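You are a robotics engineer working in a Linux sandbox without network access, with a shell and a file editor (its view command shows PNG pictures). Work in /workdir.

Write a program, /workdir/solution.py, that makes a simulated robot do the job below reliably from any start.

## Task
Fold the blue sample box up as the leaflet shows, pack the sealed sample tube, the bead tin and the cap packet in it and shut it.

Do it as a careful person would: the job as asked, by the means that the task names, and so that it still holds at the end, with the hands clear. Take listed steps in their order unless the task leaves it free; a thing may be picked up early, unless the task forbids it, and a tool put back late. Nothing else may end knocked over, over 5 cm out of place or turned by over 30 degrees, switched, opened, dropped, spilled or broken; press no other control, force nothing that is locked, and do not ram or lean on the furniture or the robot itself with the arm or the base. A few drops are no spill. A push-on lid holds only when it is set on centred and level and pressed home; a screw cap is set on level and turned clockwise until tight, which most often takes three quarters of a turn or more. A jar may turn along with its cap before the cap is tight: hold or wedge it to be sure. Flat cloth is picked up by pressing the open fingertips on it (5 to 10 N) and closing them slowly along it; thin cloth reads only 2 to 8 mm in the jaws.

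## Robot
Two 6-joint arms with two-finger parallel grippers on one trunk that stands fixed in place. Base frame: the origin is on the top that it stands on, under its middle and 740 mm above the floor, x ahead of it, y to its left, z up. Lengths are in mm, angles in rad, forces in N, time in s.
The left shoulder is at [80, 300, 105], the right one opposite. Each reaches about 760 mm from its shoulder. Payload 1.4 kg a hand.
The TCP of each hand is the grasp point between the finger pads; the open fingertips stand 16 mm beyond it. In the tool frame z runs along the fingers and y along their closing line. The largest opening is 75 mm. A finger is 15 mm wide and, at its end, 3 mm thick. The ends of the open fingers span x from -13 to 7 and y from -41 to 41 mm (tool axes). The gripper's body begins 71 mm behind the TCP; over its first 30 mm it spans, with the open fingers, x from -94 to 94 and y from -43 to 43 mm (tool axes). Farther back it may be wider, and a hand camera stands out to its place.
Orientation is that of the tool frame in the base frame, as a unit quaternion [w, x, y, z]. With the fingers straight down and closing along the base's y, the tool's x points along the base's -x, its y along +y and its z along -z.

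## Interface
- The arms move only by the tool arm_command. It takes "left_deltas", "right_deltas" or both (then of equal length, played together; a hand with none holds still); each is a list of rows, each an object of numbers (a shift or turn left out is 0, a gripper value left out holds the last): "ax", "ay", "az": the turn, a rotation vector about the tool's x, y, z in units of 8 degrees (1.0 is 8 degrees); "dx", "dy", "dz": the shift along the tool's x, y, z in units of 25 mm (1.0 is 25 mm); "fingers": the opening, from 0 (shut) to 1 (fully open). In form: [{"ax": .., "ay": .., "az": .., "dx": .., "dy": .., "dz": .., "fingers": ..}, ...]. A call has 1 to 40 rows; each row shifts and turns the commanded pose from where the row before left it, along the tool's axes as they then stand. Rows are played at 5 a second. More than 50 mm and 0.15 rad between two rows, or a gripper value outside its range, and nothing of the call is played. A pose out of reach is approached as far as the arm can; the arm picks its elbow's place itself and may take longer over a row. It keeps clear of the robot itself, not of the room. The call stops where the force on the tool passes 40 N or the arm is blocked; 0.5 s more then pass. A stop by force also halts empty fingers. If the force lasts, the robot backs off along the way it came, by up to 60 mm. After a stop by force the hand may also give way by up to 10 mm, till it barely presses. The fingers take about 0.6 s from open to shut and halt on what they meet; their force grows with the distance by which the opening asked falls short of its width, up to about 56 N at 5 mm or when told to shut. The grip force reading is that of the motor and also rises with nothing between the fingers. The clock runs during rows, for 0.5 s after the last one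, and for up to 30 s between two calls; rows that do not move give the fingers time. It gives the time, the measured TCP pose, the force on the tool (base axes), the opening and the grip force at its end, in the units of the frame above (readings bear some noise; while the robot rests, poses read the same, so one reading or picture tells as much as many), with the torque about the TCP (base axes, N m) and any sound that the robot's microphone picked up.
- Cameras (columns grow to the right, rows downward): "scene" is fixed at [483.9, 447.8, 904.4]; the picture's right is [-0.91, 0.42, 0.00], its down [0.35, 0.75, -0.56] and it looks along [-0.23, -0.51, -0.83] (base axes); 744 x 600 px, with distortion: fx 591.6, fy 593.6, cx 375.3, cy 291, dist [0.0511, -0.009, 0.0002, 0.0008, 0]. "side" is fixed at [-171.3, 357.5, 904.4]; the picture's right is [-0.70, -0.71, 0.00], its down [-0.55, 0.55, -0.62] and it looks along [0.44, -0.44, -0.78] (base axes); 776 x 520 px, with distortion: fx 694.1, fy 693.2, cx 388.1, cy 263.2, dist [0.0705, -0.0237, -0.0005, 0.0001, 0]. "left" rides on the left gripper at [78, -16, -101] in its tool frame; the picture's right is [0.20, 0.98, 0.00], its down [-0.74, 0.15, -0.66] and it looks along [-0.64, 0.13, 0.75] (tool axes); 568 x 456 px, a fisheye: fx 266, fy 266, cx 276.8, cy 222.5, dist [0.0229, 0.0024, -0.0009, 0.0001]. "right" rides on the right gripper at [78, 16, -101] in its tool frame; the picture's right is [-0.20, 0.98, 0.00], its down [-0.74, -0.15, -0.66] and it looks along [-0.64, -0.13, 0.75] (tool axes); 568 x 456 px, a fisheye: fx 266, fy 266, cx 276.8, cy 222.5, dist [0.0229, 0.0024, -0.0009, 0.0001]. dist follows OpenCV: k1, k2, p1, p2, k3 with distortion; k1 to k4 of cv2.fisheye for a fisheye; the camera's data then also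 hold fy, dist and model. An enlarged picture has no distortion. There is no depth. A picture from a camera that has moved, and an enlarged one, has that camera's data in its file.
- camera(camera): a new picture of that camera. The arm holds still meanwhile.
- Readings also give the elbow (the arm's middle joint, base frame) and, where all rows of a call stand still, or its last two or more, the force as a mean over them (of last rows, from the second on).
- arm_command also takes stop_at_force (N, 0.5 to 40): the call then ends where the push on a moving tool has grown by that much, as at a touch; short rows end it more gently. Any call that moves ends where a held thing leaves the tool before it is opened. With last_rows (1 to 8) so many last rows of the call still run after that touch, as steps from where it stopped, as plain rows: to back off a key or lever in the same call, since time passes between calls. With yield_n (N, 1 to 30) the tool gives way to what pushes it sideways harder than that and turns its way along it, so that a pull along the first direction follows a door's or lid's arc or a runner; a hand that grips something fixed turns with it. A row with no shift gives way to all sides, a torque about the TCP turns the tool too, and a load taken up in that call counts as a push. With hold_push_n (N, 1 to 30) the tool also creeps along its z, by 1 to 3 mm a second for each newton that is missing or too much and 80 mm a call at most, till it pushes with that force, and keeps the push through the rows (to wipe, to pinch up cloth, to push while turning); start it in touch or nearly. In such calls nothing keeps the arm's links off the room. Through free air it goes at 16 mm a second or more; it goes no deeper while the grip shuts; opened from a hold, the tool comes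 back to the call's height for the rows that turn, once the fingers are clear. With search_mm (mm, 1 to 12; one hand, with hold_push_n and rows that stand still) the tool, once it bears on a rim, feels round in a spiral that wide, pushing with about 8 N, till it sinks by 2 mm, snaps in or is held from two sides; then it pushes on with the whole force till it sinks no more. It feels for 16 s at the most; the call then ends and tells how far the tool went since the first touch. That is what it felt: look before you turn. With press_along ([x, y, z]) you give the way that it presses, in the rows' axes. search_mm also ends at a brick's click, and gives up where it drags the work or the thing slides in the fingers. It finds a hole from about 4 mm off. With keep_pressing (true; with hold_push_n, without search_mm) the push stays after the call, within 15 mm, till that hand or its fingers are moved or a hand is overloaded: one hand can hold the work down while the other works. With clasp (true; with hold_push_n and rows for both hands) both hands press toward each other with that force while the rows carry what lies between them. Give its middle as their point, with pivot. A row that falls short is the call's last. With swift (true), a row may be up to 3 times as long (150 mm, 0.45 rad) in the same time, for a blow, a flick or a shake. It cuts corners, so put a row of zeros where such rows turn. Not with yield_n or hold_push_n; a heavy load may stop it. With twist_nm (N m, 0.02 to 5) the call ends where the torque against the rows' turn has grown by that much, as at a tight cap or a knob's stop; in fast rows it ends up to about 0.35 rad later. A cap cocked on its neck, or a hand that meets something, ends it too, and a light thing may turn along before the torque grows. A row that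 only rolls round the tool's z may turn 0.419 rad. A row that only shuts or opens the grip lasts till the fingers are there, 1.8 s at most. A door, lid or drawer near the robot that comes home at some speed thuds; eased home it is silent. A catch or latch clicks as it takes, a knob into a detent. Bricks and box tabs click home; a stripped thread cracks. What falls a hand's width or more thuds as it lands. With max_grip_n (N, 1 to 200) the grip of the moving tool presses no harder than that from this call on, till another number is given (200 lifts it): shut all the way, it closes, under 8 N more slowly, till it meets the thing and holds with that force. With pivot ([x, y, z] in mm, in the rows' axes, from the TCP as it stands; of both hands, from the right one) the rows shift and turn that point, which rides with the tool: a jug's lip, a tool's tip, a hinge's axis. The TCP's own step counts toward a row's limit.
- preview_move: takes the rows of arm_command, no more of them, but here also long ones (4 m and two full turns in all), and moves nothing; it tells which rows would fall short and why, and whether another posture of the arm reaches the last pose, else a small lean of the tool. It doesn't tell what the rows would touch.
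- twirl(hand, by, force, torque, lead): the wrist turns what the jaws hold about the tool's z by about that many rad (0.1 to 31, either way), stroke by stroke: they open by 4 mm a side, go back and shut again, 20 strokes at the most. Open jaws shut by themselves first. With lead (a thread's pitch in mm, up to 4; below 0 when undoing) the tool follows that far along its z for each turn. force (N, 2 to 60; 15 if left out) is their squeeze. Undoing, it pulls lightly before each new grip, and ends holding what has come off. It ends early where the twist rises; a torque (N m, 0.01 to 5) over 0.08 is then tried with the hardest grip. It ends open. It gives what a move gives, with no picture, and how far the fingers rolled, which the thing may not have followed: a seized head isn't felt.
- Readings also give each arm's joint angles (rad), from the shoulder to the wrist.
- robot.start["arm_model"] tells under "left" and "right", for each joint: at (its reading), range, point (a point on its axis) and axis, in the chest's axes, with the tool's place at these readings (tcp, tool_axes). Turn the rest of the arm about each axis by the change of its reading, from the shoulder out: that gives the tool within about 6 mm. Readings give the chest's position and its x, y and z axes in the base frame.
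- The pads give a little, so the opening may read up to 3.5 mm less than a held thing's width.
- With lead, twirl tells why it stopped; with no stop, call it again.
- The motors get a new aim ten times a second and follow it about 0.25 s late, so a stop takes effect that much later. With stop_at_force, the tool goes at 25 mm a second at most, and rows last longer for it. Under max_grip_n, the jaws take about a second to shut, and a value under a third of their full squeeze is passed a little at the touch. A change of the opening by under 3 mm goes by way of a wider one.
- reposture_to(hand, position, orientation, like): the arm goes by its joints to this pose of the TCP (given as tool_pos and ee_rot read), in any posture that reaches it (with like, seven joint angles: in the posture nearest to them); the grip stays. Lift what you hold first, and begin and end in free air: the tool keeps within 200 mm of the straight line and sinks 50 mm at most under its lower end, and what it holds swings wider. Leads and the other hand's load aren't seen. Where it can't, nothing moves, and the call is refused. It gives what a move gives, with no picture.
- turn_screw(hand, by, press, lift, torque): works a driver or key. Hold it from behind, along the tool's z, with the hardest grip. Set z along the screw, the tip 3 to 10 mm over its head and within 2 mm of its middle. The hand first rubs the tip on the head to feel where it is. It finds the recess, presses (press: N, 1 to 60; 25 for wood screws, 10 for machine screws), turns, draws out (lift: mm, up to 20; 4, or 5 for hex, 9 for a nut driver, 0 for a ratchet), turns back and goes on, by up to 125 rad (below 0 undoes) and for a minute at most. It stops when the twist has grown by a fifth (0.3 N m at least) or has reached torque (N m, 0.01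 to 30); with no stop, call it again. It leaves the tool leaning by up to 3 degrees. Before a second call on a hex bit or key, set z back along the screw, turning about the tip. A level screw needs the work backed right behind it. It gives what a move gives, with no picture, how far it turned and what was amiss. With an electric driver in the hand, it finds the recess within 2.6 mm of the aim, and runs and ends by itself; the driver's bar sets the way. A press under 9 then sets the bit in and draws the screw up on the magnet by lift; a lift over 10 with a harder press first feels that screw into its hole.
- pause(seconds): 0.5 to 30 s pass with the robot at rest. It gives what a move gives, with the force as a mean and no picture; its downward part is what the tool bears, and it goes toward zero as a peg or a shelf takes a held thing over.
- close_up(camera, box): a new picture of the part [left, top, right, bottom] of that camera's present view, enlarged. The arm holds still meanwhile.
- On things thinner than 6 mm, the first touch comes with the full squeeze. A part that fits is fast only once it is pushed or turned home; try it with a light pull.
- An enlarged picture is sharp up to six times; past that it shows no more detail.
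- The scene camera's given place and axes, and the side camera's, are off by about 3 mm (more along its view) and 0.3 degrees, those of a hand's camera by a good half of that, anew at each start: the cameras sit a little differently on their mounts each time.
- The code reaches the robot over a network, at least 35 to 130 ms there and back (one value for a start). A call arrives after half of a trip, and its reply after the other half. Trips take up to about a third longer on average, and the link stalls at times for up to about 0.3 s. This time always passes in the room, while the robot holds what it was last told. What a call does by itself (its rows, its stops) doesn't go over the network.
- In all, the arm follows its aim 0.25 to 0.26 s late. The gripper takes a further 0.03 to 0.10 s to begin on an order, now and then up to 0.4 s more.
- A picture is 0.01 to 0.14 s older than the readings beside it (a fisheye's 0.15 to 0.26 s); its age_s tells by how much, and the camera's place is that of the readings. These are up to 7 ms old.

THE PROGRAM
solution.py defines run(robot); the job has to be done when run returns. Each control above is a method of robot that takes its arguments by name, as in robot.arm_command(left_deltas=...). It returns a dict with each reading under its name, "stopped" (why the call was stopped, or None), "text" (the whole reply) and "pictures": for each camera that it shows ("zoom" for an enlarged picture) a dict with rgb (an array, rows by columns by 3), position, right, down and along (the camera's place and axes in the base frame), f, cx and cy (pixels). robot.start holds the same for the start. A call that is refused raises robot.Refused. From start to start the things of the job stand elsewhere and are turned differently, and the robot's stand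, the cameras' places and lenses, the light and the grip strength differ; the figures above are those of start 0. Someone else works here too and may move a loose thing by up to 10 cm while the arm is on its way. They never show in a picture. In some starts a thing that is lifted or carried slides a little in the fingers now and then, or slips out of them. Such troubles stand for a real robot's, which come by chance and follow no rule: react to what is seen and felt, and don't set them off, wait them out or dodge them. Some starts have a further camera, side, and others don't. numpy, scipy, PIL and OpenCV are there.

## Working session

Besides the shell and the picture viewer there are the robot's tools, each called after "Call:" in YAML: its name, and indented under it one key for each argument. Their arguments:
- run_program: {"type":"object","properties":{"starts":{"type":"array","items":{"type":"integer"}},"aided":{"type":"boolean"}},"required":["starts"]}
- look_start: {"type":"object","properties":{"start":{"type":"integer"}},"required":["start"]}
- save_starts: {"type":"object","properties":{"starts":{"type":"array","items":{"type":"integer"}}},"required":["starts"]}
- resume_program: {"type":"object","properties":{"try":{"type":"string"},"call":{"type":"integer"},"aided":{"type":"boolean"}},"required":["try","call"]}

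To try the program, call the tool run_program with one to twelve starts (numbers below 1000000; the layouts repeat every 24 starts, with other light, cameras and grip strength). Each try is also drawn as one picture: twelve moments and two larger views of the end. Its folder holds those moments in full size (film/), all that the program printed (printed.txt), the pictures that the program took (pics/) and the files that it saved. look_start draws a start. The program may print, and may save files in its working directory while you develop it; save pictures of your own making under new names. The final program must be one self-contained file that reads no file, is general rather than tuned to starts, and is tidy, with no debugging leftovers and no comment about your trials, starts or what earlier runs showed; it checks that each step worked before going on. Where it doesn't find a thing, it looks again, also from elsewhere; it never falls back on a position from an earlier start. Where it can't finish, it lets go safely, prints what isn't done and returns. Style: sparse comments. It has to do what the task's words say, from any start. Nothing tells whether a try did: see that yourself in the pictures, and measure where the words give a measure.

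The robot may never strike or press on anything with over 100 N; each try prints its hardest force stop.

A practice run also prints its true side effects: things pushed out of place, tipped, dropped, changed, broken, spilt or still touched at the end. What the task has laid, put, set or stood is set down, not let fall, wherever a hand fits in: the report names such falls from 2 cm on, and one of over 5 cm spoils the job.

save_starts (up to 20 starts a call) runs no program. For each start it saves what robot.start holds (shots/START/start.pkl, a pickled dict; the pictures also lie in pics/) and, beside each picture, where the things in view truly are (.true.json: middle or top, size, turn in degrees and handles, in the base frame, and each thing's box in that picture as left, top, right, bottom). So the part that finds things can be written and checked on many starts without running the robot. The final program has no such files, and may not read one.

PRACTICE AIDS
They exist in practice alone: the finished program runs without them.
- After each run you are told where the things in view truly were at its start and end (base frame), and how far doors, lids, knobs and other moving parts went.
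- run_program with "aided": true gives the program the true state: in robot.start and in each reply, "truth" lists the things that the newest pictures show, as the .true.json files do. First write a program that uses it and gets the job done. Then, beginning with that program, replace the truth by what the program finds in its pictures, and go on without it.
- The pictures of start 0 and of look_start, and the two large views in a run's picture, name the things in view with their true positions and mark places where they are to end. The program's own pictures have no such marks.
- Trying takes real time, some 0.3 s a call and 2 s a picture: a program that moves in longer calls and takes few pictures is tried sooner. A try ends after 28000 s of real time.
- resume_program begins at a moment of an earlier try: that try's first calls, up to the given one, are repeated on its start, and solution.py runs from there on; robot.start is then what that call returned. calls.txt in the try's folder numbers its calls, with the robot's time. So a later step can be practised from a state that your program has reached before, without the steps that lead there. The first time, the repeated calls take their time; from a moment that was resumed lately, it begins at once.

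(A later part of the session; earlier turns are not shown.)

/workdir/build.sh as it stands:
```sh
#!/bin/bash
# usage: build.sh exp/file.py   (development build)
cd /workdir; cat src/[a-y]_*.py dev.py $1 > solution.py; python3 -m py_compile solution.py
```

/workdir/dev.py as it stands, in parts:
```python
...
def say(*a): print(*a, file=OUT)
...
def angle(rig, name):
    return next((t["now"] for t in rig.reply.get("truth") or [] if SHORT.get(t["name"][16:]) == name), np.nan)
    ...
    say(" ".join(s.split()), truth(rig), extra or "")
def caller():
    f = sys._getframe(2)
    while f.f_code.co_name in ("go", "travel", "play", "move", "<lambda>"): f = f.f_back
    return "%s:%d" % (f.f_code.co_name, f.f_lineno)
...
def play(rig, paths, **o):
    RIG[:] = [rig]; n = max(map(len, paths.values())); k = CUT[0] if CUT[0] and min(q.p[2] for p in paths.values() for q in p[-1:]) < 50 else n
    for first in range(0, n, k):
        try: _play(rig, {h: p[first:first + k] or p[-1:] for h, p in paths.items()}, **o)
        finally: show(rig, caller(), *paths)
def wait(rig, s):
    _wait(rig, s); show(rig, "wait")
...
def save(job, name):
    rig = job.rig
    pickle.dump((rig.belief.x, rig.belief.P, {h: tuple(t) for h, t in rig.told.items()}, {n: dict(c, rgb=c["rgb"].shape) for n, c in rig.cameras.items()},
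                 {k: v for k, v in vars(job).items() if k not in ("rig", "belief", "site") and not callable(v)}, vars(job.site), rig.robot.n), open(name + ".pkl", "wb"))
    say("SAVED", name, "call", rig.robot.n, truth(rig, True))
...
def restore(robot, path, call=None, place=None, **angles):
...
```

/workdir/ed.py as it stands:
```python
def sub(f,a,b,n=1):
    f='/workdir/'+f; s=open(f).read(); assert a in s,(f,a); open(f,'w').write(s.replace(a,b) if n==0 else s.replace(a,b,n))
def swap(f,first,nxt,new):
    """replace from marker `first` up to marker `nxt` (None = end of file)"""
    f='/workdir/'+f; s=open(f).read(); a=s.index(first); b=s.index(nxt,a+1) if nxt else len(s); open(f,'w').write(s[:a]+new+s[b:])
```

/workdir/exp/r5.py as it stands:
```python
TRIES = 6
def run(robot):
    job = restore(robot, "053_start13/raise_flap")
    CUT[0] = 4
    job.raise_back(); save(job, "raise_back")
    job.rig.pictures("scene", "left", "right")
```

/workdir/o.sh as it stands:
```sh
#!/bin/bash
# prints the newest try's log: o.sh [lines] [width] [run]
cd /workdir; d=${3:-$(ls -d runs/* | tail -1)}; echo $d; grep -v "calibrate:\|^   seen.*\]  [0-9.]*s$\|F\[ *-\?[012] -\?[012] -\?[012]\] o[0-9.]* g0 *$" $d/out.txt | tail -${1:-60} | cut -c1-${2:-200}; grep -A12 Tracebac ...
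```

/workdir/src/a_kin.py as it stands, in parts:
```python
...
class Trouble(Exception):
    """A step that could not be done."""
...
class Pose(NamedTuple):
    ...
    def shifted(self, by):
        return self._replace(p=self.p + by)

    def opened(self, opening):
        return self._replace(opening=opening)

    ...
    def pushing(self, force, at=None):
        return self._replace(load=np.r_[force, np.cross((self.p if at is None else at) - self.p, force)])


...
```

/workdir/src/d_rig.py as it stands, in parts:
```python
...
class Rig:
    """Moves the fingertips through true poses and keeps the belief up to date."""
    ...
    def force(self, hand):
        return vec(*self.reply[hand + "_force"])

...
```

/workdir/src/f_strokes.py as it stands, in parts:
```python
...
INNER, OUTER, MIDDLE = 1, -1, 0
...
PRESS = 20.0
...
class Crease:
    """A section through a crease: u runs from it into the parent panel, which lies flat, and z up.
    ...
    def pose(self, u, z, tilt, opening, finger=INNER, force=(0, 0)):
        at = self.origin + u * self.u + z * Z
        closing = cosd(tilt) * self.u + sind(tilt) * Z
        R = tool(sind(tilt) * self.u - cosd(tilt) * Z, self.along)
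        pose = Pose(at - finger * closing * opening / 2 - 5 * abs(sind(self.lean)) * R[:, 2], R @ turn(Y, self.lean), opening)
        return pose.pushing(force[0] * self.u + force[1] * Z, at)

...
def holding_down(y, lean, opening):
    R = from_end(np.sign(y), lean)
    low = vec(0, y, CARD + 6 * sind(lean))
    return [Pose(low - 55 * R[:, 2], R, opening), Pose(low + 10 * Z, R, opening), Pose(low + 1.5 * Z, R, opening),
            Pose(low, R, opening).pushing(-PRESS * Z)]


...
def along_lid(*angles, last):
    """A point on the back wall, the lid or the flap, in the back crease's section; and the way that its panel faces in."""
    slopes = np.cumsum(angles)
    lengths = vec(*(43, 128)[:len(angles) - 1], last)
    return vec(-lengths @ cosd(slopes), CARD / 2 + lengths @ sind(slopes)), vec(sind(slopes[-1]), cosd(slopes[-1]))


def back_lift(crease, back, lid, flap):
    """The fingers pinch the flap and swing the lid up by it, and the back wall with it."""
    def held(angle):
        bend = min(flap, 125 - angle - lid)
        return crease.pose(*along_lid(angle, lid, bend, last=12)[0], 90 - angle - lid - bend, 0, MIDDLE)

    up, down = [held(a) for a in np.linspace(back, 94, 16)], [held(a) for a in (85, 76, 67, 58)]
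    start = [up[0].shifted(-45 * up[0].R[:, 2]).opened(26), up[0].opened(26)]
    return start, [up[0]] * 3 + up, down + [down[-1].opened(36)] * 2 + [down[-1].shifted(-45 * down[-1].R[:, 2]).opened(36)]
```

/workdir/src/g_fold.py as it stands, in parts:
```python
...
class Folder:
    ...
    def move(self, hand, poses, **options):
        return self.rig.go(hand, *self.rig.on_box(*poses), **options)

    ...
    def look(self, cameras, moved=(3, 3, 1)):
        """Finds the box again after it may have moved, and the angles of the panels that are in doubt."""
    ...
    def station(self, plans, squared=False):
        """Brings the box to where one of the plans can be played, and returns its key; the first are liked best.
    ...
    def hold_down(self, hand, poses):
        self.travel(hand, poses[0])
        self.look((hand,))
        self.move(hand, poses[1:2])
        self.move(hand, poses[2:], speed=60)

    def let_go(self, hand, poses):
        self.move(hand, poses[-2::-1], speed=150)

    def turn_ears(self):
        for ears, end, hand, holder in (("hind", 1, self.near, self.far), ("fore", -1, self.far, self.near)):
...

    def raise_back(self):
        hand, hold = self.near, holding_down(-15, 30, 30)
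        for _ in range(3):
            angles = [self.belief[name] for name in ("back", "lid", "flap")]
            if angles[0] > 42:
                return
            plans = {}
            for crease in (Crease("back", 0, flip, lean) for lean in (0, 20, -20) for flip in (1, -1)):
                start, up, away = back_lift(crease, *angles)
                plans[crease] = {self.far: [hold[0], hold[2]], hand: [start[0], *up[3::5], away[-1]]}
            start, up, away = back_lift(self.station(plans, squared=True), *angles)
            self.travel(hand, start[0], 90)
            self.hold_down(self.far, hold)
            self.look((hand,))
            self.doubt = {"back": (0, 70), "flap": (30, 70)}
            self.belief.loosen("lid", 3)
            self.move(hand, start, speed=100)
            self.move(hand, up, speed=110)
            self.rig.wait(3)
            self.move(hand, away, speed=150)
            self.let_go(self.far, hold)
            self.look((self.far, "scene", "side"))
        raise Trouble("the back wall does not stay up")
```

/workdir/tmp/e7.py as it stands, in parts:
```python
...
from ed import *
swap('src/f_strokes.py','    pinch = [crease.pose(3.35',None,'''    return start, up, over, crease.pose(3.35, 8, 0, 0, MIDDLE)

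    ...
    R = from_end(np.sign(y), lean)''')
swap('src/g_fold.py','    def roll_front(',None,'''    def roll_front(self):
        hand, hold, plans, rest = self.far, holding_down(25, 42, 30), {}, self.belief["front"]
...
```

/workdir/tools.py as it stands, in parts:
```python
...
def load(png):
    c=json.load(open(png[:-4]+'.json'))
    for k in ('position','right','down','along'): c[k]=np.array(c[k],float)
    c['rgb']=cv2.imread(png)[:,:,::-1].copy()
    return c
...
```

```bash
cd /workdir && ./o.sh 30 260
```

```text
runs/054_start13
569.2 #317 carry:1155 |r [-82.9 25.2 62.1] d[-1.4 0.2 0.1] r[-0.1 0.1 -0.5] F[1 0 0] o47.5 g0 fore-=90 rim=83 inner=96 front=89 fore+=90  
572.8 #320 carry:1157 |r [-83.2 25. 21.8] d[-1.7 0. -0.2] r[-0.1 -0.1 -0.4] F[-1 0 1] o2.2 g59 box 317 -123 -176 z2 t0  
577.6 #321 carry:1161 |r [-63.8 38.4 65.4] d[-1.6 0.4 -2.1] r[ 0.1 -0.3 -0.3] F[-1 0 -1] o47.9 g0 box 298 -152 -165 z2 t0 side-=91  
station ('back', array([ 0., 69.,  0.]), array([1., 0., 0.]), -20) 30.6s [ 300.9 -153.1  194.5] margin 0.09 crowd 5
595.7 #333 hold_down:1226 |l [ 2.8 -26.1 -5.3] d[ 2.8 -11.1 -11.4] r[-2.4 -0.1 -0.2] F[ 2 -5 33] o29.9 g0 box 298 -152 -165 z1 t0  
601.9 #336 raise_back:1329 |r [ -0.7 101.6 194.8] d[0. 0. 0.] r[0. 0. 0.] F[-1 9 -3] o2.2 g59 box 299 -155 -166 z12 t9 flap=51 lid=25 side-=88 hind+=85 back=48 hind-=85  ['right hand out of reach, approached as far as the arm can: row 19 (row 19: the arm would
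  File "solution.py", line 1329, in raise_back
    self.move(hand, up, speed=110)
    ~~~~~~~~~^^^^^^^^^^^^^^^^^^^^^
  File "solution.py", line 976, in move
    return self.rig.go(hand, *self.rig.on_box(*poses), **options)
19:47:51
```

View /workdir/runs/054_start13/film.png

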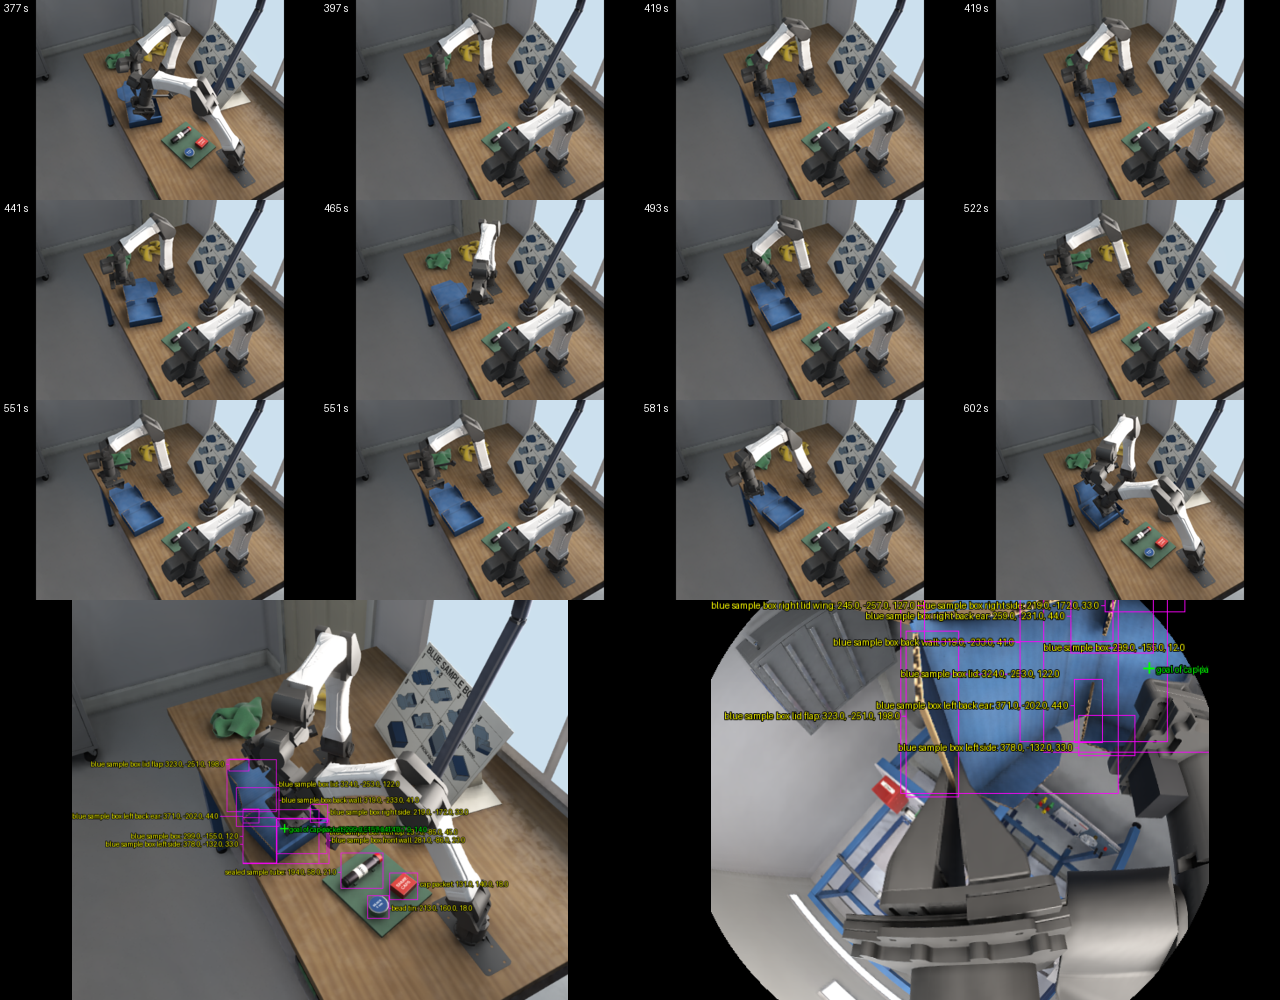

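```bash
cd /workdir && python3 - <<'E'
from ed import *
swap('src/f_strokes.py','def back_lift',None,'''def back_lift(crease):
    """The shut fingers get under the lid, raise it and slide down behind it till they push the back wall upright."""
    up = [crease.pose(u, z, 50, 0, MIDDLE, (push, 0)) for u, z, push in (
        (-205, 50, 0), (-205, 3, 0), (-150, 3, 0), (-140, 40, 0), (-120, 70, 0), (-92, 80, 1), (-62, 70, 1), (-38, 54, 2),
        (-18, 42, 3), (-2, 36, 6), (-2, 36, 6))]
    return up[:2], up[2:], [crease.pose(u, z, 50, 0, MIDDLE) for u, z in ((-25, 32), (-80, 36), (-130, 60))]
''')
swap('src/g_fold.py','    def raise_back',None,'''    def raise_back(self):
        hand, hold = self.near, holding_down(-12, 34, 30)
        for _ in range(3):
            if self.belief["back"] > 40:
                return
            plans = {}
            for crease in (Crease("back", 0, flip, lean) for lean in (0, 20, -20) for flip in (1, -1)):
                start, up, away = back_lift(crease)
                plans[crease] = {self.far: [hold[0], hold[2]], hand: [*start, *up[::2], away[-1]]}
            start, up, away = back_lift(self.station(plans, squared=True))
            self.travel(hand, start[0], 90)
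            self.hold_down(self.far, hold)
            self.look((hand,))
            self.doubt = {"back": (0, 70), "lid": (0, 40)}
            self.move(hand, start, speed=100)
            self.move(hand, up, speed=90)
            self.rig.wait(3)
            self.move(hand, away, speed=150)
            self.let_go(self.far, hold)
            self.look((self.far, "scene", "side"))
        raise Trouble("the back wall does not stay up")
''')
E
grep -n "CUT\[0\] if" dev.py; sed -i 's/k = CUT\[0\] if CUT\[0\] and min(q.p\[2\] for p in paths.values() for q in p\[-1:\]) < 50 else n/k = CUT[0] if CUT[0] and caller(2).split(":")[0] not in ("hold_down", "let_go", "park", "carry") and not TRAVEL[0] else n/; s/^def caller():/TRAVEL = [0]\ndef caller(d=2):/; s/f = sys._getframe(2)/f = sys._getframe(d)/' dev.py
cat >> dev.py <<'E'
_travel = Rig.travel
def travel(rig, goals, height=80.0):
    TRAVEL[0] = 1
    try: return _travel(rig, goals, height)
    finally: TRAVEL[0] = 0
Rig.travel = travel
E
./build.sh exp/r5.py; sed -n 1,12p runs/054_start13/calls.txt | cut -c1-150; tail -22 runs/054_start13/calls.txt | cut -c1-100
```

```text
39:    RIG[:] = [rig]; n = max(map(len, paths.values())); k = CUT[0] if CUT[0] and min(q.p[2] for p in paths.values() for q in p[-1:]) < 50 else n
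1 3.4 s arm_command
2 3.5 s camera
3 6.0 s arm_command
4 6.0 s camera
5 9.5 s arm_command
6 9.6 s camera
7 11.9 s arm_command
8 12.0 s camera
9 16.9 s arm_command
10 18.5 s arm_command
11 18.5 s camera
12 20.9 s arm_command
315 563.8 s close_up
316 564.9 s pause
317 569.2 s arm_command
318 569.3 s camera
319 571.4 s arm_command
320 572.8 s arm_command
321 577.6 s arm_command
322 577.6 s camera
323 577.8 s close_up
324 580.0 s arm_command
325 581.5 s arm_command
326 582.9 s arm_command
327 584.3 s arm_command
328 586.2 s arm_command
329 587.7 s arm_command
330 593.2 s arm_command
331 593.3 s camera
332 594.3 s arm_command
333 595.7 s arm_command
334 595.8 s camera
335 597.3 s arm_command
336 601.9 s arm_command
```

Call:
resume_program:
  try: "053_start13"
  call: 315
  aided: true

```text
start 13: the program crashed; ended at 582 s after 11 calls; force stops 1, the hardest at 40 N; side effects: sample box is still touched; sample box lid is still touched; picture: runs/055_start13/film.png
truly, at the start (base frame, mm): blue sample box middle [197.0, -170.0, 2.0], turned 104.0 degrees; sealed sample tube middle [194.0, 58.0, 21.0], turned -166.0 degrees; blue sample box inside top [195.0, -171.0, 3.0], turned 104.0 degrees; bead tin middle [213.0, 160.0, 18.0], turned -166.0 degrees; cap packet middle [131.0, 140.0, 18.0], turned -162.0 degrees; blue sample box left front ear middle [312.0, -248.0, 2.0], turned to -0.0 degrees (shut 90.0, open 0.0); blue sample box inner wall middle [333.0, -137.0, 2.0], turned to 0.0 degrees (shut 90.0, open 0.0); blue sample box left side middle [222.0, -270.0, 2.0], turned to 0.0 degrees (shut 90.0, open 0.0); blue sample box wall top middle [309.0, -142.0, 2.0], turned to -0.0 degrees (shut 90.0, open 0.0); blue sample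 box front wall middle [285.0, -148.0, 2.0], turned to -0.0 degrees (shut 90.0, open 0.0); blue sample box left back ear middle [134.0, -292.0, 2.0], turned to 0.0 degrees (shut 90.0, open 0.0); blue sample box right front ear middle [262.0, -48.0, 2.0], turned to -0.0 degrees (shut 90.0, open 0.0); sample board middle [182.0, 106.0, 7.0], turned -166.0 degrees; blue sample box back wall middle [109.0, -192.0, 2.0], turned to -0.0 degrees (shut 90.0, open 0.0); blue sample box right side middle [172.0, -70.0, 2.0], turned to 0.0 degrees (shut 90.0, open 0.0); green wiping cloth middle [242.0, -618.0, 19.0], its own corners [[267.0, -687.0, 1.0], [330.0, -607.0, 19.0], [292.0, -580.0, 19.0], [179.0, -700.0, 1.0]], 28% lying open
truly, at the end (base frame, mm): blue sample box middle [316.0, -122.0, 2.0], turned -174.0 degrees; sealed sample tube middle [194.0, 58.0, 21.0], turned -166.0 degrees; blue sample box inside top [316.0, -124.0, 3.0], turned -174.0 degrees; bead tin middle [213.0, 160.0, 18.0], turned -166.0 degrees; cap packet middle [131.0, 140.0, 18.0], turned -162.0 degrees; blue sample box lid flap middle [342.0, -354.0, 72.0], turned to 55.0 degrees (shut 90.0, open 0.0); blue sample box inner wall middle [309.0, -60.0, 24.0], turned to 96.2 degrees (shut 90.0, open 0.0); blue sample box front wall middle [308.0, -53.0, 23.0], turned to 89.4 degrees (shut 90.0, open 0.0); blue sample box wall top middle [308.0, -56.0, 45.0], turned to 82.8 degrees (shut 90.0, open 0.0); blue sample box left front ear middle [363.0, -50.0, 24.0], turned to 89.5 degrees (shut 90.0, open 0.0); blue sample box lid middle [335.0, -292.0, 31.0], turned to 16.8 degrees (shut 90.0, open 0.0); blue sample box right side middle [235.0, -131.0, 23.0], turned to 89.4 degrees (shut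 90.0, open 0.0); blue sample box left side middle [397.0, -113.0, 23.0], turned to 88.7 degrees (shut 90.0, open 0.0); blue sample box right lid wing middle [257.0, -297.0, 47.0], turned to 87.5 degrees (shut 90.0, open 0.0); blue sample box right back ear middle [266.0, -198.0, 23.0], turned to 79.5 degrees (shut 90.0, open 0.0); blue sample box left back ear middle [382.0, -186.0, 23.0], turned to 77.4 degrees (shut 90.0, open 0.0)
truly, parts that move: blue sample box left front ear turns from 90 (shut) to 0 (open) degrees: -0 at the start, -0 to 89.5 on the way, 89.5 at the end; blue sample box inner wall turns from 90 (shut) to 0 (open) degrees: 0 at the start, 0 to 96.2 on the way, 96.2 at the end; blue sample box left side turns from 90 (shut) to 0 (open) degrees: 0 at the start, 0 to 88.7 on the way, 88.7 at the end; blue sample box wall top turns from 90 (shut) to 0 (open) degrees: -0 at the start, -0 to 82.8 on the way, 82.8 at the end; blue sample box front wall turns from 90 (shut) to 0 (open) degrees: -0 at the start, -0 to 89.4 on the way, 89.4 at the end; blue sample box left back ear turns from 90 (shut) to 0 (open) degrees: 0 at the start, 0 to 77.5 on the way, 77.4 at the end; blue sample box right front ear turns from 90 (shut) to 0 (open) degrees: -0 at the start, -0 to -0 on the way, -0 at the end; blue sample box back wall turns from 90 (shut) to 0 (open) degrees: -0 at the start, -0 to 0.1 on the way, 0.1 at the end
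Traceback (most recent call last):
  File "solution.py", line 1452, in run
    job.raise_back(); save(job, "raise_back")
    ~~~~~~~~~~~~~~^^
  File "solution.py", line 1324, in raise_back
    self.move(hand, up, speed=90)
    ~~~~~~~~~^^^^^^^^^^^^^^^^^^^^
  File "solution.py", line 973, in move
    return self.rig.go(hand, *self.rig.on_box(*poses), **options)
           ~~~~~~~~~~~^^^^^^^^^^^^^^^^^^^^^^^^^^^^^^^^^^^^^^^^^^^
  File "solution.py", line 693, in go
    return self.play({hand: self.path(hand, goals, speed)}, **options)
           ~~~~~~~~~^^^^^^^^^^^^^^^^^^^^^^^^^^^^^^^^^^^^^^^^^^^^^^^^^^
  File "solution.py", line 1371, in play
    try: _play(rig, {h: p[first:first + k] or p[-1:] for h, p in paths.items()}, **o)
         ~~~~~^^^^^^^^^^^^^^^^^^^^^^^^^^^^^^^^^^^^^^^^^^^^^^^^^^^^^^^^^^^^^^^^^^^^^^^
  File "solution.py", line 680, in play
    raise Trouble(stop or "a pose was out of reach")
<run_path>.Trouble: stopped in row 4 (left hand): the force on the tool passed its limit at 40 N (the readings are from after the stop); the commanded pose is now the measured one
```

```bash
cd /workdir && cut -c1-220 runs/055_start13/out.txt
```

```text
station ('back', array([ 0., 69.,  0.]), array([1., 0., 0.]), -20) 0.1s [ 316.3 -124.9  184.5] margin 0.13 crowd 2
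567.9 #317 raise_back:1319 |r [ -0.8 276.4 50.2] d[-0.8 1.1 -0.9] r[ 0.1 -0.1 0. ] F[ 0 -1 0] o0.0 g46  
573.5 #318 hold_down:1220 |l [ 2.3 -42.4 53.4] d[2.3 0.4 1.3] r[ 0. 0. -0.2] F[-1 0 -1] o29.9 g0 rim=83 inner=96 front=89 fore-=90  
   seen ['left'] [162 120] [ 315.7 -125.5  184.7]  0.0s
574.6 #320 hold_down:1222 |l [ 1.8 -13. 17.2] d[ 1.8 -1. 0.7] r[ 0.2 -0.2 -0.4] F[ 1 -2 0] o29.9 g0  
576.1 #321 hold_down:1223 |l [ 5.1 -21.7 -6. ] d[ 5.1 -9.7 -12.4] r[-2.1 -0.7 -0.1] F[ 2 -6 29] o29.9 g0 box 313 -123 -175 z1 t0  
   seen ['right'] [156  92] [ 312.2 -127.8  185.1]  0.1s
577.7 #323 raise_back:1323 |r [ -2. 275.8 3.8] d[-2. 0.5 -0.3] r[-0.1 0. -0.2] F[0 0 0] o0.0 g46  
579.2 #324 raise_back:1324 |r [ 0.2 232.7 1.3] d[ 0.2 12.4 -2.8] r[ 2.9 0.4 -0.3] F[ 7 19 16] o0.0 g45 flap=57  
580.6 #325 raise_back:1324 |r [ -3.1 229.8 29.7] d[ -3.1 26.2 -21.4] r[8.4 2.5 2.4] F[ 2 15 2] o0.0 g45 box 314 -123 -175 z1 t0 lid=10  
581.9 #326 raise_back:1324 |r [-10.2 221.4 48.4] d[0. 0. 0.] r[0. 0. 0.] F[ 0 -1 0] o0.0 g45 box 316 -122 -174 z2 t0 flap=55 lid=17  ['stopped in row 4 (left hand): the force on the tool passed its limit at 40 N (the rea
```

```bash
cd /workdir && python3 - <<'E'
from ed import *
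swap('src/f_strokes.py','def back_lift',None,'''def back_lift(crease):
    """The shut fingers tip the lid up by its flap, get under it and slide down behind it to push the back wall upright."""
    up = [crease.pose(u, z, 50, 0, MIDDLE, (push, 0)) for u, z, push in (
        (-205, 50, 0), (-205, 14, 0), (-180, 14, 0), (-174, 46, 1), (-161, 80, 1), (-143, 108, 1), (-143, 108, 1), (-178, 105, 0),
        (-208, 45, 0), (-195, 10, 0), (-135, 10, 0), (-125, 45, 0), (-110, 70, 0), (-88, 78, 1), (-62, 70, 1), (-38, 54, 2),
        (-18, 42, 3), (-2, 36, 6), (-2, 36, 6))]
    return up[:2], up[2:], [crease.pose(u, z, 50, 0, MIDDLE) for u, z in ((-25, 32), (-80, 36), (-130, 60))]
''')
sub('src/g_fold.py','''        self.move(hand, poses[2:], speed=60)

''','''        self.move(hand, poses[2:], speed=60)
        excess = self.rig.force(hand)[2] - 26
        if excess > 2:
            self.move(hand, [poses[-1].pushing(-max(PRESS - excess, 12) * Z)])

''')
E
./build.sh exp/r5.py
```

```text
(no output)
```

Call:
resume_program:
  try: "053_start13"
  call: 315
  aided: true

```text
start 13: the program crashed; ended at 623 s after 44 calls; force stops 1, the hardest at 43 N; side effects: sample box is still touched; sample box lid is still touched; picture: runs/056_start13/film.png
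truly, at the start (base frame, mm): blue sample box middle [197.0, -170.0, 2.0], turned 104.0 degrees; sealed sample tube middle [194.0, 58.0, 21.0], turned -166.0 degrees; blue sample box inside top [195.0, -171.0, 3.0], turned 104.0 degrees; bead tin middle [213.0, 160.0, 18.0], turned -166.0 degrees; cap packet middle [131.0, 140.0, 18.0], turned -162.0 degrees; blue sample box left front ear middle [312.0, -248.0, 2.0], turned to -0.0 degrees (shut 90.0, open 0.0); blue sample box inner wall middle [333.0, -137.0, 2.0], turned to 0.0 degrees (shut 90.0, open 0.0); blue sample box left side middle [222.0, -270.0, 2.0], turned to 0.0 degrees (shut 90.0, open 0.0); blue sample box wall top middle [309.0, -142.0, 2.0], turned to -0.0 degrees (shut 90.0, open 0.0); blue sample box front wall middle [285.0, -148.0, 2.0], turned to -0.0 degrees (shut 90.0, open 0.0); blue sample box left back ear middle [134.0, -292.0, 2.0], turned to 0.0 degrees (shut 90.0, open 0.0); blue sample box right front ear middle [262.0, -48.0, 2.0], turned to -0.0 degrees (shut 90.0, open 0.0); sample board middle [182.0, 106.0, 7.0], turned -166.0 degrees; blue sample box back wall middle [109.0, -192.0, 2.0], turned to -0.0 degrees (shut 90.0, open 0.0); blue sample box right side middle [172.0, -70.0, 2.0], turned to 0.0 degrees (shut 90.0, open 0.0); green wiping cloth middle [242.0, -618.0, 19.0], its own corners [[267.0, -687.0, 1.0], [330.0, -607.0, 19.0], [292.0, -580.0, 19.0], [179.0, -700.0, 1.0]], 28% lying open
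truly, at the end (base frame, mm): blue sample box middle [321.0, -99.0, 1.0], turned -169.0 degrees; sealed sample tube middle [194.0, 58.0, 21.0], turned -166.0 degrees; blue sample box inside top [321.0, -101.0, 3.0], turned -169.0 degrees; bead tin middle [213.0, 160.0, 18.0], turned -166.0 degrees; cap packet middle [131.0, 140.0, 18.0], turned -162.0 degrees; blue sample box lid middle [338.0, -192.0, 71.0], turned to 95.3 degrees (shut 90.0, open 0.0); blue sample box inner wall middle [309.0, -38.0, 24.0], turned to 96.1 degrees (shut 90.0, open 0.0); blue sample box front wall middle [308.0, -31.0, 23.0], turned to 89.3 degrees (shut 90.0, open 0.0); blue sample box wall top middle [309.0, -34.0, 45.0], turned to 82.9 degrees (shut 90.0, open 0.0); blue sample box back wall middle [337.0, -188.0, 5.0], turned to 9.8 degrees (shut 90.0, open 0.0); blue sample box right front ear middle [255.0, -44.0, 23.0], turned to 89.5 degrees (shut 90.0, open 0.0); blue sample box left front ear middle [363.0, -24.0, 24.0], turned to 89.5 degrees (shut 90.0, open 0.0); blue sample box right side middle [240.0, -114.0, 23.0], turned to 89.0 degrees (shut 90.0, open 0.0); blue sample box right lid wing middle [258.0, -190.0, 69.0], turned to 87.3 degrees (shut 90.0, open 0.0); blue sample box right back ear middle [275.0, -171.0, 23.0], turned to 98.1 degrees (shut 90.0, open 0.0); blue sample box left side middle [401.0, -84.0, 23.0], turned to 88.7 degrees (shut 90.0, open 0.0)
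truly, parts that move: blue sample box left front ear turns from 90 (shut) to 0 (open) degrees: -0 at the start, -0 to 89.5 on the way, 89.5 at the end; blue sample box inner wall turns from 90 (shut) to 0 (open) degrees: 0 at the start, 0 to 96.2 on the way, 96.1 at the end; blue sample box left side turns from 90 (shut) to 0 (open) degrees: 0 at the start, 0 to 88.7 on the way, 88.7 at the end; blue sample box wall top turns from 90 (shut) to 0 (open) degrees: -0 at the start, -0 to 82.9 on the way, 82.9 at the end; blue sample box front wall turns from 90 (shut) to 0 (open) degrees: -0 at the start, -0 to 89.4 on the way, 89.3 at the end; blue sample box left back ear turns from 90 (shut) to 0 (open) degrees: 0 at the start, 0 to 98 on the way, 98 at the end; blue sample box right front ear turns from 90 (shut) to 0 (open) degrees: -0 at the start, -0 to 89.5 on the way, 89.5 at the end; blue sample box back wall turns from 90 (shut) to 0 (open) degrees: -0 at the start, -0 to 23.7 on the way, 9.8 at the end
Traceback (most recent call last):
  File "solution.py", line 1456, in run
    job.raise_back(); save(job, "raise_back")
    ~~~~~~~~~~~~~~^^
  File "solution.py", line 1328, in raise_back
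    self.move(hand, up, speed=90)
    ~~~~~~~~~^^^^^^^^^^^^^^^^^^^^
  File "solution.py", line 974, in move
    return self.rig.go(hand, *self.rig.on_box(*poses), **options)
           ~~~~~~~~~~~^^^^^^^^^^^^^^^^^^^^^^^^^^^^^^^^^^^^^^^^^^^
  File "solution.py", line 693, in go
    return self.play({hand: self.path(hand, goals, speed)}, **options)
           ~~~~~~~~~^^^^^^^^^^^^^^^^^^^^^^^^^^^^^^^^^^^^^^^^^^^^^^^^^^
  File "solution.py", line 1375, in play
    try: _play(rig, {h: p[first:first + k] or p[-1:] for h, p in paths.items()}, **o)
         ~~~~~^^^^^^^^^^^^^^^^^^^^^^^^^^^^^^^^^^^^^^^^^^^^^^^^^^^^^^^^^^^^^^^^^^^^^^^
  File "solution.py", line 680, in play
    raise Trouble(stop or "a pose was out of reach")
<run_path>.Trouble: stopped in row 2 (right hand): the force on the tool passed its limit at 43 N (the readings are from after the stop); the commanded pose is now the measured one
```

```bash
cd /workdir && ./o.sh 40 200
```

```text
runs/056_start13
568.0 #317 raise_back:1323 |r [ -1. 276.3 50.2] d[-1. 1. -0.9] r[ 0.2 -0.3 -0. ] F[ 0 -1 0] o0.0 g46  
573.5 #318 hold_down:1221 |l [ 2.3 -42.4 53.4] d[2.3 0.4 1.3] r[ 0. 0. -0.2] F[-1 0 -1] o29.9 g0 rim=83 inner=96 front=89 fore-=90  
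576.0 #321 hold_down:1224 |l [ 3.8 -21.5 -6. ] d[ 3.8 -9.5 -12.5] r[-2.4 -0.7 -0.1] F[ 1 -4 31] o29.9 g0 box 313 -123 -175 z1 t0  
576.8 #322 hold_down:1227 |l [ 3.1 -17.8 -1.1] d[ 3.1 -5.8 -7.5] r[-1.2 -0.3 -0.1] F[ 2 -5 23] o29.9 g0 box 313 -123 -175 z2 t0  
578.2 #324 raise_back:1327 |r [ -1.4 276.4 15.2] d[-1.4 1.1 0.1] r[ 0.1 -0. -0.1] F[0 0 0] o0.0 g46  
579.6 #325 raise_back:1328 |r [ 0. 244.3 42.5] d[ 0. 0. -4.6] r[0.2 0. 0.2] F[-1 1 -1] o0.0 g45 box 313 -123 -175 z1 t0 lid=4  
581.1 #326 raise_back:1328 |r [ -0.1 224.1 90.3] d[-0.1 1.7 -4.8] r[ 0.6 -0.1 0. ] F[-1 2 0] o0.0 g45 flap=66 lid=12  
582.4 #327 raise_back:1328 |r [ -1.2 247.1 103.3] d[-1.2 -1.2 -2.8] r[-0.1 0. -0.2] F[ 1 -1 0] o0.0 g46 flap=55 lid=0  
583.8 #328 raise_back:1328 |r [ 0.1 278.6 45. ] d[ 0.1 0.3 -1.1] r[-0.4 -0.1 -0.2] F[0 0 0] o0.0 g46  
585.2 #329 raise_back:1328 |r [ -0.3 251.8 8.8] d[-0.3 1.5 -2.3] r[-0.1 -0.3 0. ] F[0 1 0] o0.0 g46 box 313 -124 -175 z1 t0  
586.7 #330 raise_back:1328 |r [ -2.5 231.1 2.8] d[ -2.5 29.2 -20. ] r[9.2 2.1 2.3] F[ 3 17 4] o0.0 g44 box 314 -123 -175 z2 t0 flap=63  
588.1 #331 raise_back:1328 |r [ -7.9 200.9 54.1] d[0. 0. 0.] r[0. 0. 0.] F[0 5 3] o0.0 g46 box 315 -118 -173 z1 t0 flap=55 lid=19  
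589.5 #332 raise_back:1328 |r [ 3.7 115.2 93.8] d[ 3.7 -17.1 22.7] r[-6.8 -3.4 -1.5] F[-1 3 1] o0.0 g45 lid=61  
591.0 #333 raise_back:1328 |r [ 1.9 65.9 85.5] d[ 1.9 -22.4 42.4] r[-9.9 -3.3 -2.5] F[ 6 27 16] o0.0 g46 box 318 -110 -172 z1 t0 lid=90 back=20 hind+=114  
592.0 #334 raise_back:1328 |r [ 2.5 45.6 78.5] d[ 2.5 -26.7 41.4] r[-9.7 -2.6 -1.3] F[-1 8 3] o0.0 g46 box 318 -109 -172 z1 t0 lid=104 wing+=104 flap=-2 back=24 hind+=150  
595.6 #335 wait  
597.0 #336 raise_back:1330 |r [ 7.3 153.7 68.2] d[ 7.3 -21.6 19.1] r[-7.4 -3.3 -1.4] F[ 1 -1 0] o0.0 g45 lid=56 flap=14 wing+=88 hind+=88 hind-=88  
597.8 #337 raise_back:1330 |r [ 6.9 178.9 77.1] d[0. 0. 0.] r[0. 0. 0.] F[ 1 -2 0] o0.0 g46  
599.4 #338 let_go:1230 |l [ -0.2 -42.9 52.5] d[-0.2 -0.1 0.4] r[ 0.1 0.1 -0.1] F[-1 2 0] o29.9 g0 box 317 -115 -172 z2 t0 lid=54  
   seen ['left', 'scene', 'side'] [449 174] [ 320.4 -122.6  187.6]  !lid 20(54) !flap 57(14) !hind+ 81(88) 0.3s
   scan back 0..70 -> 34 score 32 true nan
   scan lid 0..40 -> 20 score 29 true 54.1
   seen ['left', 'scene', 'side'] [443 259] [ 320.1 -117.1  187.6]  !lid 17(54) !flap 56(14) !hind+ 81(88) 0.3s
station ('back', array([ 0., 69.,  0.]), array([1., 0., 0.]), -20) 0.0s [ 320.1 -117.1  187.6] margin 0.11 crowd 3
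603.0 #342 raise_back:1323 |r [ -0.2 277.4 53.7] d[-0.2 2.1 2.6] r[ 0.4 -0.1 0.1] F[ 1 -1 0] o0.0 g46 back=8  
   seen ['left'] [134  93] [ 321.2 -117.9  187.7]  !back 33(8) !lid 17(54) !flap 56(14) !hind+ 81(88) !hind- 80(88) 0.1s
606.8 #346 hold_down:1224 |l [ 6. -20.2 -4.7] d[ 6. -8.2 -11.1] r[-2.2 -0.6 -0.1] F[ 2 -5 30] o29.9 g0 box 317 -115 -172 z1 t0  
607.6 #347 hold_down:1227 |l [ 4. -18.8 -1.7] d[ 4. -6.8 -8.1] r[-1.9 -0.5 -0.1] F[ 2 -4 25] o29.9 g0  
   seen ['right'] [48 30] [ 321.3 -111.7  188.2]  !back 33(8) !lid 18(54) !flap 56(14) !hind+ 81(88) !hind- 80(88) 0.1s
609.0 #349 raise_back:1327 |r [ 1.1 278.9 16.6] d[1.1 3.6 1.5] r[ 0.5 0.1 -0.1] F[0 0 0] o0.0 g45  
610.4 #350 raise_back:1328 |r [ 1.6 245.3 47.9] d[1.6 1. 0.8] r[-0.1 -0.4 0. ] F[ 0 1 -1] o0.0 g45  
611.8 #351 raise_back:1328 |r [ -0.2 222.4 96.6] d[-0.2 0.1 1.5] r[-0.2 -0.5 -0.1] F[ 0 -1 0] o0.0 g45 box 317 -116 -172 z1 t0  
613.2 #352 raise_back:1328 |r [ -0.4 249.6 106.4] d[-0.4 1.2 0.3] r[-0.1 -0.1 -0.1] F[ 0 -2 -1] o0.0 g46  
614.6 #353 raise_back:1328 |r [ -0.3 279.9 47.4] d[-0.3 1.6 1.3] r[ 0.4 -0.1 -0.2] F[0 1 0] o0.0 g45  
616.0 #354 raise_back:1328 |r [ 1.9 253.6 11. ] d[ 1.9 3.3 -0.1] r[ 0.6 -0.2 0.1] F[0 2 0] o0.0 g46  
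617.4 #355 raise_back:1328 |r [ 0.7 203.6 21.5] d[ 0.7 1.6 -1.3] r[0.5 0.1 0. ] F[0 0 0] o0.0 g46  
618.8 #356 raise_back:1328 |r [ 0.9 181.9 69.6] d[ 0.9 1.6 -1.5] r[ 0.4 -0.3 -0. ] F[0 1 1] o0.0 g45  
620.2 #357 raise_back:1328 |r [ 0.5 133.7 71.4] d[0.5 1.4 0.3] r[ 0.2 -0.2 -0.1] F[-1 2 0] o0.0 g46 lid=66 back=10  
621.6 #358 raise_back:1328 |r [-2.7 92.5 51.5] d[-2.7 4.2 8.4] r[-0.7 0.6 -1.2] F[ 8 26 23] o0.0 g45 box 319 -106 -171 z1 t0 lid=95 hind+=97  
622.6 #359 raise_back:1328 |r [-9.1 90.3 50.3] d[0. 0. 0.] r[0. 0. 0.] F[-1 4 2] o0.0 g0 box 321 -99 -169 z1 t0 hind-=98  ['stopped in row 2 (right hand): the force on the tool passed its limit at 43 
  File "solution.py", line 1328, in raise_back
    self.move(hand, up, speed=90)
    ~~~~~~~~~^^^^^^^^^^^^^^^^^^^^
  File "solution.py", line 974, in move
    return self.rig.go(hand, *self.rig.on_box(*poses), **options)
19:56:27
```

```bash
cd /workdir && grep -n "#33[0-4]" runs/056_start13/out.txt | cut -c1-420; ls runs/056_start13/film; python3 - <<'E'
import json,glob
t=json.load(open(glob.glob('/workdir/shots/13/pics/*scene*.true.json')[0]))
for x in (t if isinstance(t,list) else t['things']):
    if 'back wall' in x['name'] or x['name'].endswith('lid') or 'tube' in x['name'] or 'tin' in x['name'] or 'packet' in x['name']: print(x)
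E
```

```text
15:586.7 #330 raise_back:1328 |r [ -2.5 231.1 2.8] d[ -2.5 29.2 -20. ] r[9.2 2.1 2.3] F[ 3 17 4] o0.0 g44 box 314 -123 -175 z2 t0 flap=63  
16:588.1 #331 raise_back:1328 |r [ -7.9 200.9 54.1] d[0. 0. 0.] r[0. 0. 0.] F[0 5 3] o0.0 g46 box 315 -118 -173 z1 t0 flap=55 lid=19  
17:589.5 #332 raise_back:1328 |r [ 3.7 115.2 93.8] d[ 3.7 -17.1 22.7] r[-6.8 -3.4 -1.5] F[-1 3 1] o0.0 g45 lid=61  
18:591.0 #333 raise_back:1328 |r [ 1.9 65.9 85.5] d[ 1.9 -22.4 42.4] r[-9.9 -3.3 -2.5] F[ 6 27 16] o0.0 g46 box 318 -110 -172 z1 t0 lid=90 back=20 hind+=114  
19:592.0 #334 raise_back:1328 |r [ 2.5 45.6 78.5] d[ 2.5 -26.7 41.4] r[-9.7 -2.6 -1.3] F[-1 8 3] o0.0 g46 box 318 -109 -172 z1 t0 lid=104 wing+=104 flap=-2 back=24 hind+=150  
00_564s.png
01_564s.png
02_564s.png
03_596s.png
04_596s.png
05_596s.png
06_596s.png
07_596s.png
08_596s.png
09_623s.png
10_623s.png
11_623s.png
{'name': 'sealed sample tube', 'centre': [194.0, 58.0, 21.0], 'size': [117.0, 26.0, 26.0], 'yaw': -166.0, 'tilt': 3, 'foot_top_z': [7.0, 35.0]}
{'name': 'bead tin', 'centre': [213.0, 160.0, 18.0], 'size': [46.0, 46.0, 20.0], 'yaw': -166.0, 'tilt': 0, 'foot_top_z': [8.0, 28.0], 'box': [443, 443, 475, 476]}
{'name': 'cap packet', 'centre': [131.0, 140.0, 18.0], 'size': [50.0, 40.0, 20.0], 'yaw': -162.0, 'tilt': 0, 'foot_top_z': [8.0, 28.0], 'box': [477, 418, 518, 449]}
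{'name': 'blue sample box back wall', 'centre': [109.0, -192.0, 2.0], 'moves': 'turns', 'axis': [-0.24, 0.97, 0.0], 'pivot': [130.0, -187.0, 2.0], 'now': -0.0, 'shut_open': [90.0, 0.0], 'box': [367, 265, 445, 325]}
```

```bash
cd /workdir && cat > exp/r6.py <<'E'
def run(robot):
    job = restore(robot, "053_start13/raise_flap")
    hand, hold, rig = job.near, holding_down(-12, 34, 30), job.rig
    c = Crease("back", 0, 1, -20)
    def held(angle):
        return c.pose(*along_lid(angle, 0, 55, last=12)[0], 35 - angle, 0, MIDDLE)
    p = held(0)
    start = [p.shifted(-45 * p.R[:, 2]).opened(26), p.opened(26)]
    job.travel(hand, start[0], 90)
    job.hold_down(job.far, hold)
    job.look((hand,))
    job.move(hand, start + [p] * 4, speed=100)
    for a in (2, 4, 7, 10, 14, 18, 24, 30, 38, 46):
        job.move(hand, [held(a)._replace(load=np.r_[0, 0, 0.01, 0, 0, 0])] * 2, speed=100)
        say("   a", a, "back", angle(rig, "back"), "lid", angle(rig, "lid"), "flap", angle(rig, "flap"), "hind", angle(rig, "hind+"), angle(rig, "hind-"))
    rig.wait(3)
    q = held(30)
    job.move(hand, [q, q.opened(36), q.opened(36), q.shifted(-45 * q.R[:, 2]).opened(36)], speed=100)
    rig.wait(1)
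    say("back", angle(rig, "back"), "lid", angle(rig, "lid"))
    save(job, "half")
E
./build.sh exp/r6.py
```

```text
(no output)
```

Call:
resume_program:
  try: "053_start13"
  call: 315
  aided: true

```text
start 13: the program ran to its end; ended at 597 s after 22 calls; force stops 0; side effects: sample box is still touched; picture: runs/057_start13/film.png
truly, at the start (base frame, mm): blue sample box middle [197.0, -170.0, 2.0], turned 104.0 degrees; sealed sample tube middle [194.0, 58.0, 21.0], turned -166.0 degrees; blue sample box inside top [195.0, -171.0, 3.0], turned 104.0 degrees; bead tin middle [213.0, 160.0, 18.0], turned -166.0 degrees; cap packet middle [131.0, 140.0, 18.0], turned -162.0 degrees; blue sample box left front ear middle [312.0, -248.0, 2.0], turned to -0.0 degrees (shut 90.0, open 0.0); blue sample box inner wall middle [333.0, -137.0, 2.0], turned to 0.0 degrees (shut 90.0, open 0.0); blue sample box left side middle [222.0, -270.0, 2.0], turned to 0.0 degrees (shut 90.0, open 0.0); blue sample box wall top middle [309.0, -142.0, 2.0], turned to -0.0 degrees (shut 90.0, open 0.0); blue sample box front wall middle [285.0, -148.0, 2.0], turned to -0.0 degrees (shut 90.0, open 0.0); blue sample box left back ear middle [134.0, -292.0, 2.0], turned to 0.0 degrees (shut 90.0, open 0.0); blue sample box right front ear middle [262.0, -48.0, 2.0], turned to -0.0 degrees (shut 90.0, open 0.0); sample board middle [182.0, 106.0, 7.0], turned -166.0 degrees; blue sample box back wall middle [109.0, -192.0, 2.0], turned to -0.0 degrees (shut 90.0, open 0.0); blue sample box right side middle [172.0, -70.0, 2.0], turned to 0.0 degrees (shut 90.0, open 0.0); green wiping cloth middle [242.0, -618.0, 19.0], its own corners [[267.0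, -687.0, 1.0], [330.0, -607.0, 19.0], [292.0, -580.0, 19.0], [179.0, -700.0, 1.0]], 28% lying open
truly, at the end (base frame, mm): blue sample box middle [314.0, -126.0, 1.0], turned -176.0 degrees; sealed sample tube middle [194.0, 58.0, 21.0], turned -166.0 degrees; blue sample box inside top [314.0, -127.0, 3.0], turned -176.0 degrees; bead tin middle [213.0, 160.0, 18.0], turned -166.0 degrees; cap packet middle [131.0, 140.0, 18.0], turned -162.0 degrees; blue sample box inner wall middle [309.0, -64.0, 24.0], turned to 96.2 degrees (shut 90.0, open 0.0); blue sample box front wall middle [308.0, -56.0, 23.0], turned to 89.4 degrees (shut 90.0, open 0.0); blue sample box wall top middle [309.0, -60.0, 45.0], turned to 82.8 degrees (shut 90.0, open 0.0); blue sample box left front ear middle [363.0, -56.0, 24.0], turned to 89.9 degrees (shut 90.0, open 0.0); blue sample box right side middle [232.0, -132.0, 23.0], turned to 88.9 degrees (shut 90.0, open 0.0); blue sample box left side middle [396.0, -119.0, 23.0], turned to 88.5 degrees (shut 90.0, open 0.0); blue sample box lid flap middle [332.0, -365.0, 62.0], turned to 51.2 degrees (shut 90.0, open 0.0); blue sample box right back ear middle [262.0, -200.0, 23.0], turned to 80.4 degrees (shut 90.0, open 0.0); blue sample box left back ear middle [377.0, -191.0, 23.0], turned to 78.5 degrees (shut 90.0, open 0.0); blue sample box back wall middle [321.0, -216.0, 4.0], turned to 6.8 degrees (shut 90.0, open 0.0); blue sample box right lid wing middle [250.0, -302.0, 42.0], turned to 87.5 degrees (shut 90.0, open 0.0)
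truly, parts that move: blue sample box left front ear turns from 90 (shut) to 0 (open) degrees: -0 at the start, -0 to 89.9 on the way, 89.9 at the end; blue sample box inner wall turns from 90 (shut) to 0 (open) degrees: 0 at the start, 0 to 96.2 on the way, 96.2 at the end; blue sample box left side turns from 90 (shut) to 0 (open) degrees: 0 at the start, 0 to 88.7 on the way, 88.5 at the end; blue sample box wall top turns from 90 (shut) to 0 (open) degrees: -0 at the start, -0 to 82.8 on the way, 82.8 at the end; blue sample box front wall turns from 90 (shut) to 0 (open) degrees: -0 at the start, -0 to 89.4 on the way, 89.4 at the end; blue sample box left back ear turns from 90 (shut) to 0 (open) degrees: 0 at the start, 0 to 79.2 on the way, 78.5 at the end; blue sample box right front ear turns from 90 (shut) to 0 (open) degrees: -0 at the start, -0 to -0 on the way, -0 at the end; blue sample box back wall turns from 90 (shut) to 0 (open) degrees: -0 at the start, -0 to 6.8 on the way, 6.8 at the end
```

```bash
cd /workdir && tail -28 runs/057_start13/out.txt | cut -c1-170
```

```text
576.1 #322 hold_down:1227 |l [ 3.7 -20.8 -4.4] d[ 3.7 -8.8 -10.9] r[-2.3 -0.8 0. ] F[ 2 -5 26] o30.2 g0  
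   seen ['right'] [195 133] [ 317.8 -123.9  184.7]  0.1s
579.1 #324 run:1463 |r [ -0.2 246.6 13.9] d[-0.2 -1.2 1.2] r[-0.4 -0.1 -0.3] F[-1 2 3] o2.2 g59  
580.2 #325 run:1465 |r [ -0.3 246.4 19. ] d[-0.3 -1. -0. ] r[-0.5 -0.1 -0.3] F[-1 1 1] o2.2 g59 box 313 -123 -175 z1 t0  
   a 2 back nan lid 0.5 flap 55.0 hind 79.5 nan
581.2 #326 run:1465 |r [ -0.1 245.8 24.9] d[-0.1 -0.8 -0.4] r[-0.5 -0. -0.3] F[-1 1 0] o2.2 g59 box 313 -124 -175 z1 t0 lid=2  
   a 4 back nan lid 1.6 flap 54.8 hind 79.5 77.5
582.1 #327 run:1465 |r [ -0.3 244.1 33.1] d[-0.3 -1.1 -1.4] r[-0.4 0. -0.3] F[ 1 -1 -1] o2.2 g59 lid=3  
   a 7 back nan lid 3.2 flap 54.9 hind 79.5 77.5
583.2 #328 run:1465 |r [ -0.4 242.4 42.2] d[-0.4 -0.8 -1.4] r[-0.4 0. -0.4] F[-1 1 -1] o2.2 g60 box 313 -124 -176 z1 t0  
   a 10 back nan lid 4.4 flap 54.6 hind 79.5 77.5
584.2 #329 run:1465 |r [ -0.7 238.5 54.1] d[-0.7 -1.3 -1.6] r[-0.5 -0. -0.3] F[ 1 0 -1] o2.2 g59 lid=6  
   a 14 back nan lid 6.3 flap 54.0 hind 79.5 77.5
585.2 #330 run:1465 |r [ -0.6 234.8 65.6] d[-0.6 -0.9 -1.9] r[-0.4 0.1 -0.2] F[ 0 0 -1] o2.2 g59 lid=8  
   a 18 back nan lid 8.2 flap 53.8 hind 79.5 77.5
586.1 #331 run:1465 |r [ -0. 227.8 82.1] d[-0. 0. -2.5] r[-0.3 0.1 -0.4] F[ 0 -1 -2] o2.2 g59 flap=53 lid=11  
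   a 24 back nan lid 11.2 flap 53.4 hind 79.5 77.5
587.1 #332 run:1465 |r [ -1.8 218. 99.3] d[-1.8 -0.2 -1.4] r[-0.5 -0. 0. ] F[ 0 0 -2] o2.2 g59 box 314 -124 -175 z2 t0 lid=14  
   a 30 back nan lid 13.5 flap 52.0 hind 79.6 77.5
588.3 #333 run:1465 |r [ -2. 202.6 117.9] d[-2. -0.4 -2.6] r[-0.5 0. -0.1] F[-1 0 -2] o2.2 g60 box 314 -125 -175 z2 t0 flap=50 lid=21  
   a 38 back nan lid 21.4 flap 50.1 hind 79.9 78.0
589.6 #334 run:1465 |r [ -1.5 183.9 134.5] d[-1.5 -1.3 -3.5] r[-0.6 0.1 -0.2] F[-2 0 -2] o2.2 g59 box 314 -125 -176 z2 t0 flap=48 lid=30  
   a 46 back nan lid 30.0 flap 47.7 hind 80.2 78.7
593.2 #335 wait box 314 -125 -176 z1 t0 hind-=79  
595.6 #336 run:1469 |r [ 15. 222.7 141.9] d[-0.4 0.8 -0.9] r[ 0.2 -0.1 -0.3] F[0 0 0] o36.0 g0 box 314 -126 -176 z1 t0 flap=51 back=7  
597.2 #337 wait  
back 6.8 lid nan
SAVED half call 337 box 314 -126 -176 z1 t0 inner=96 front=89 rim=83 fore-=90 side+=89 side-=88 flap=51 hind+=80 hind-=78 back=7 wing+=88 
```

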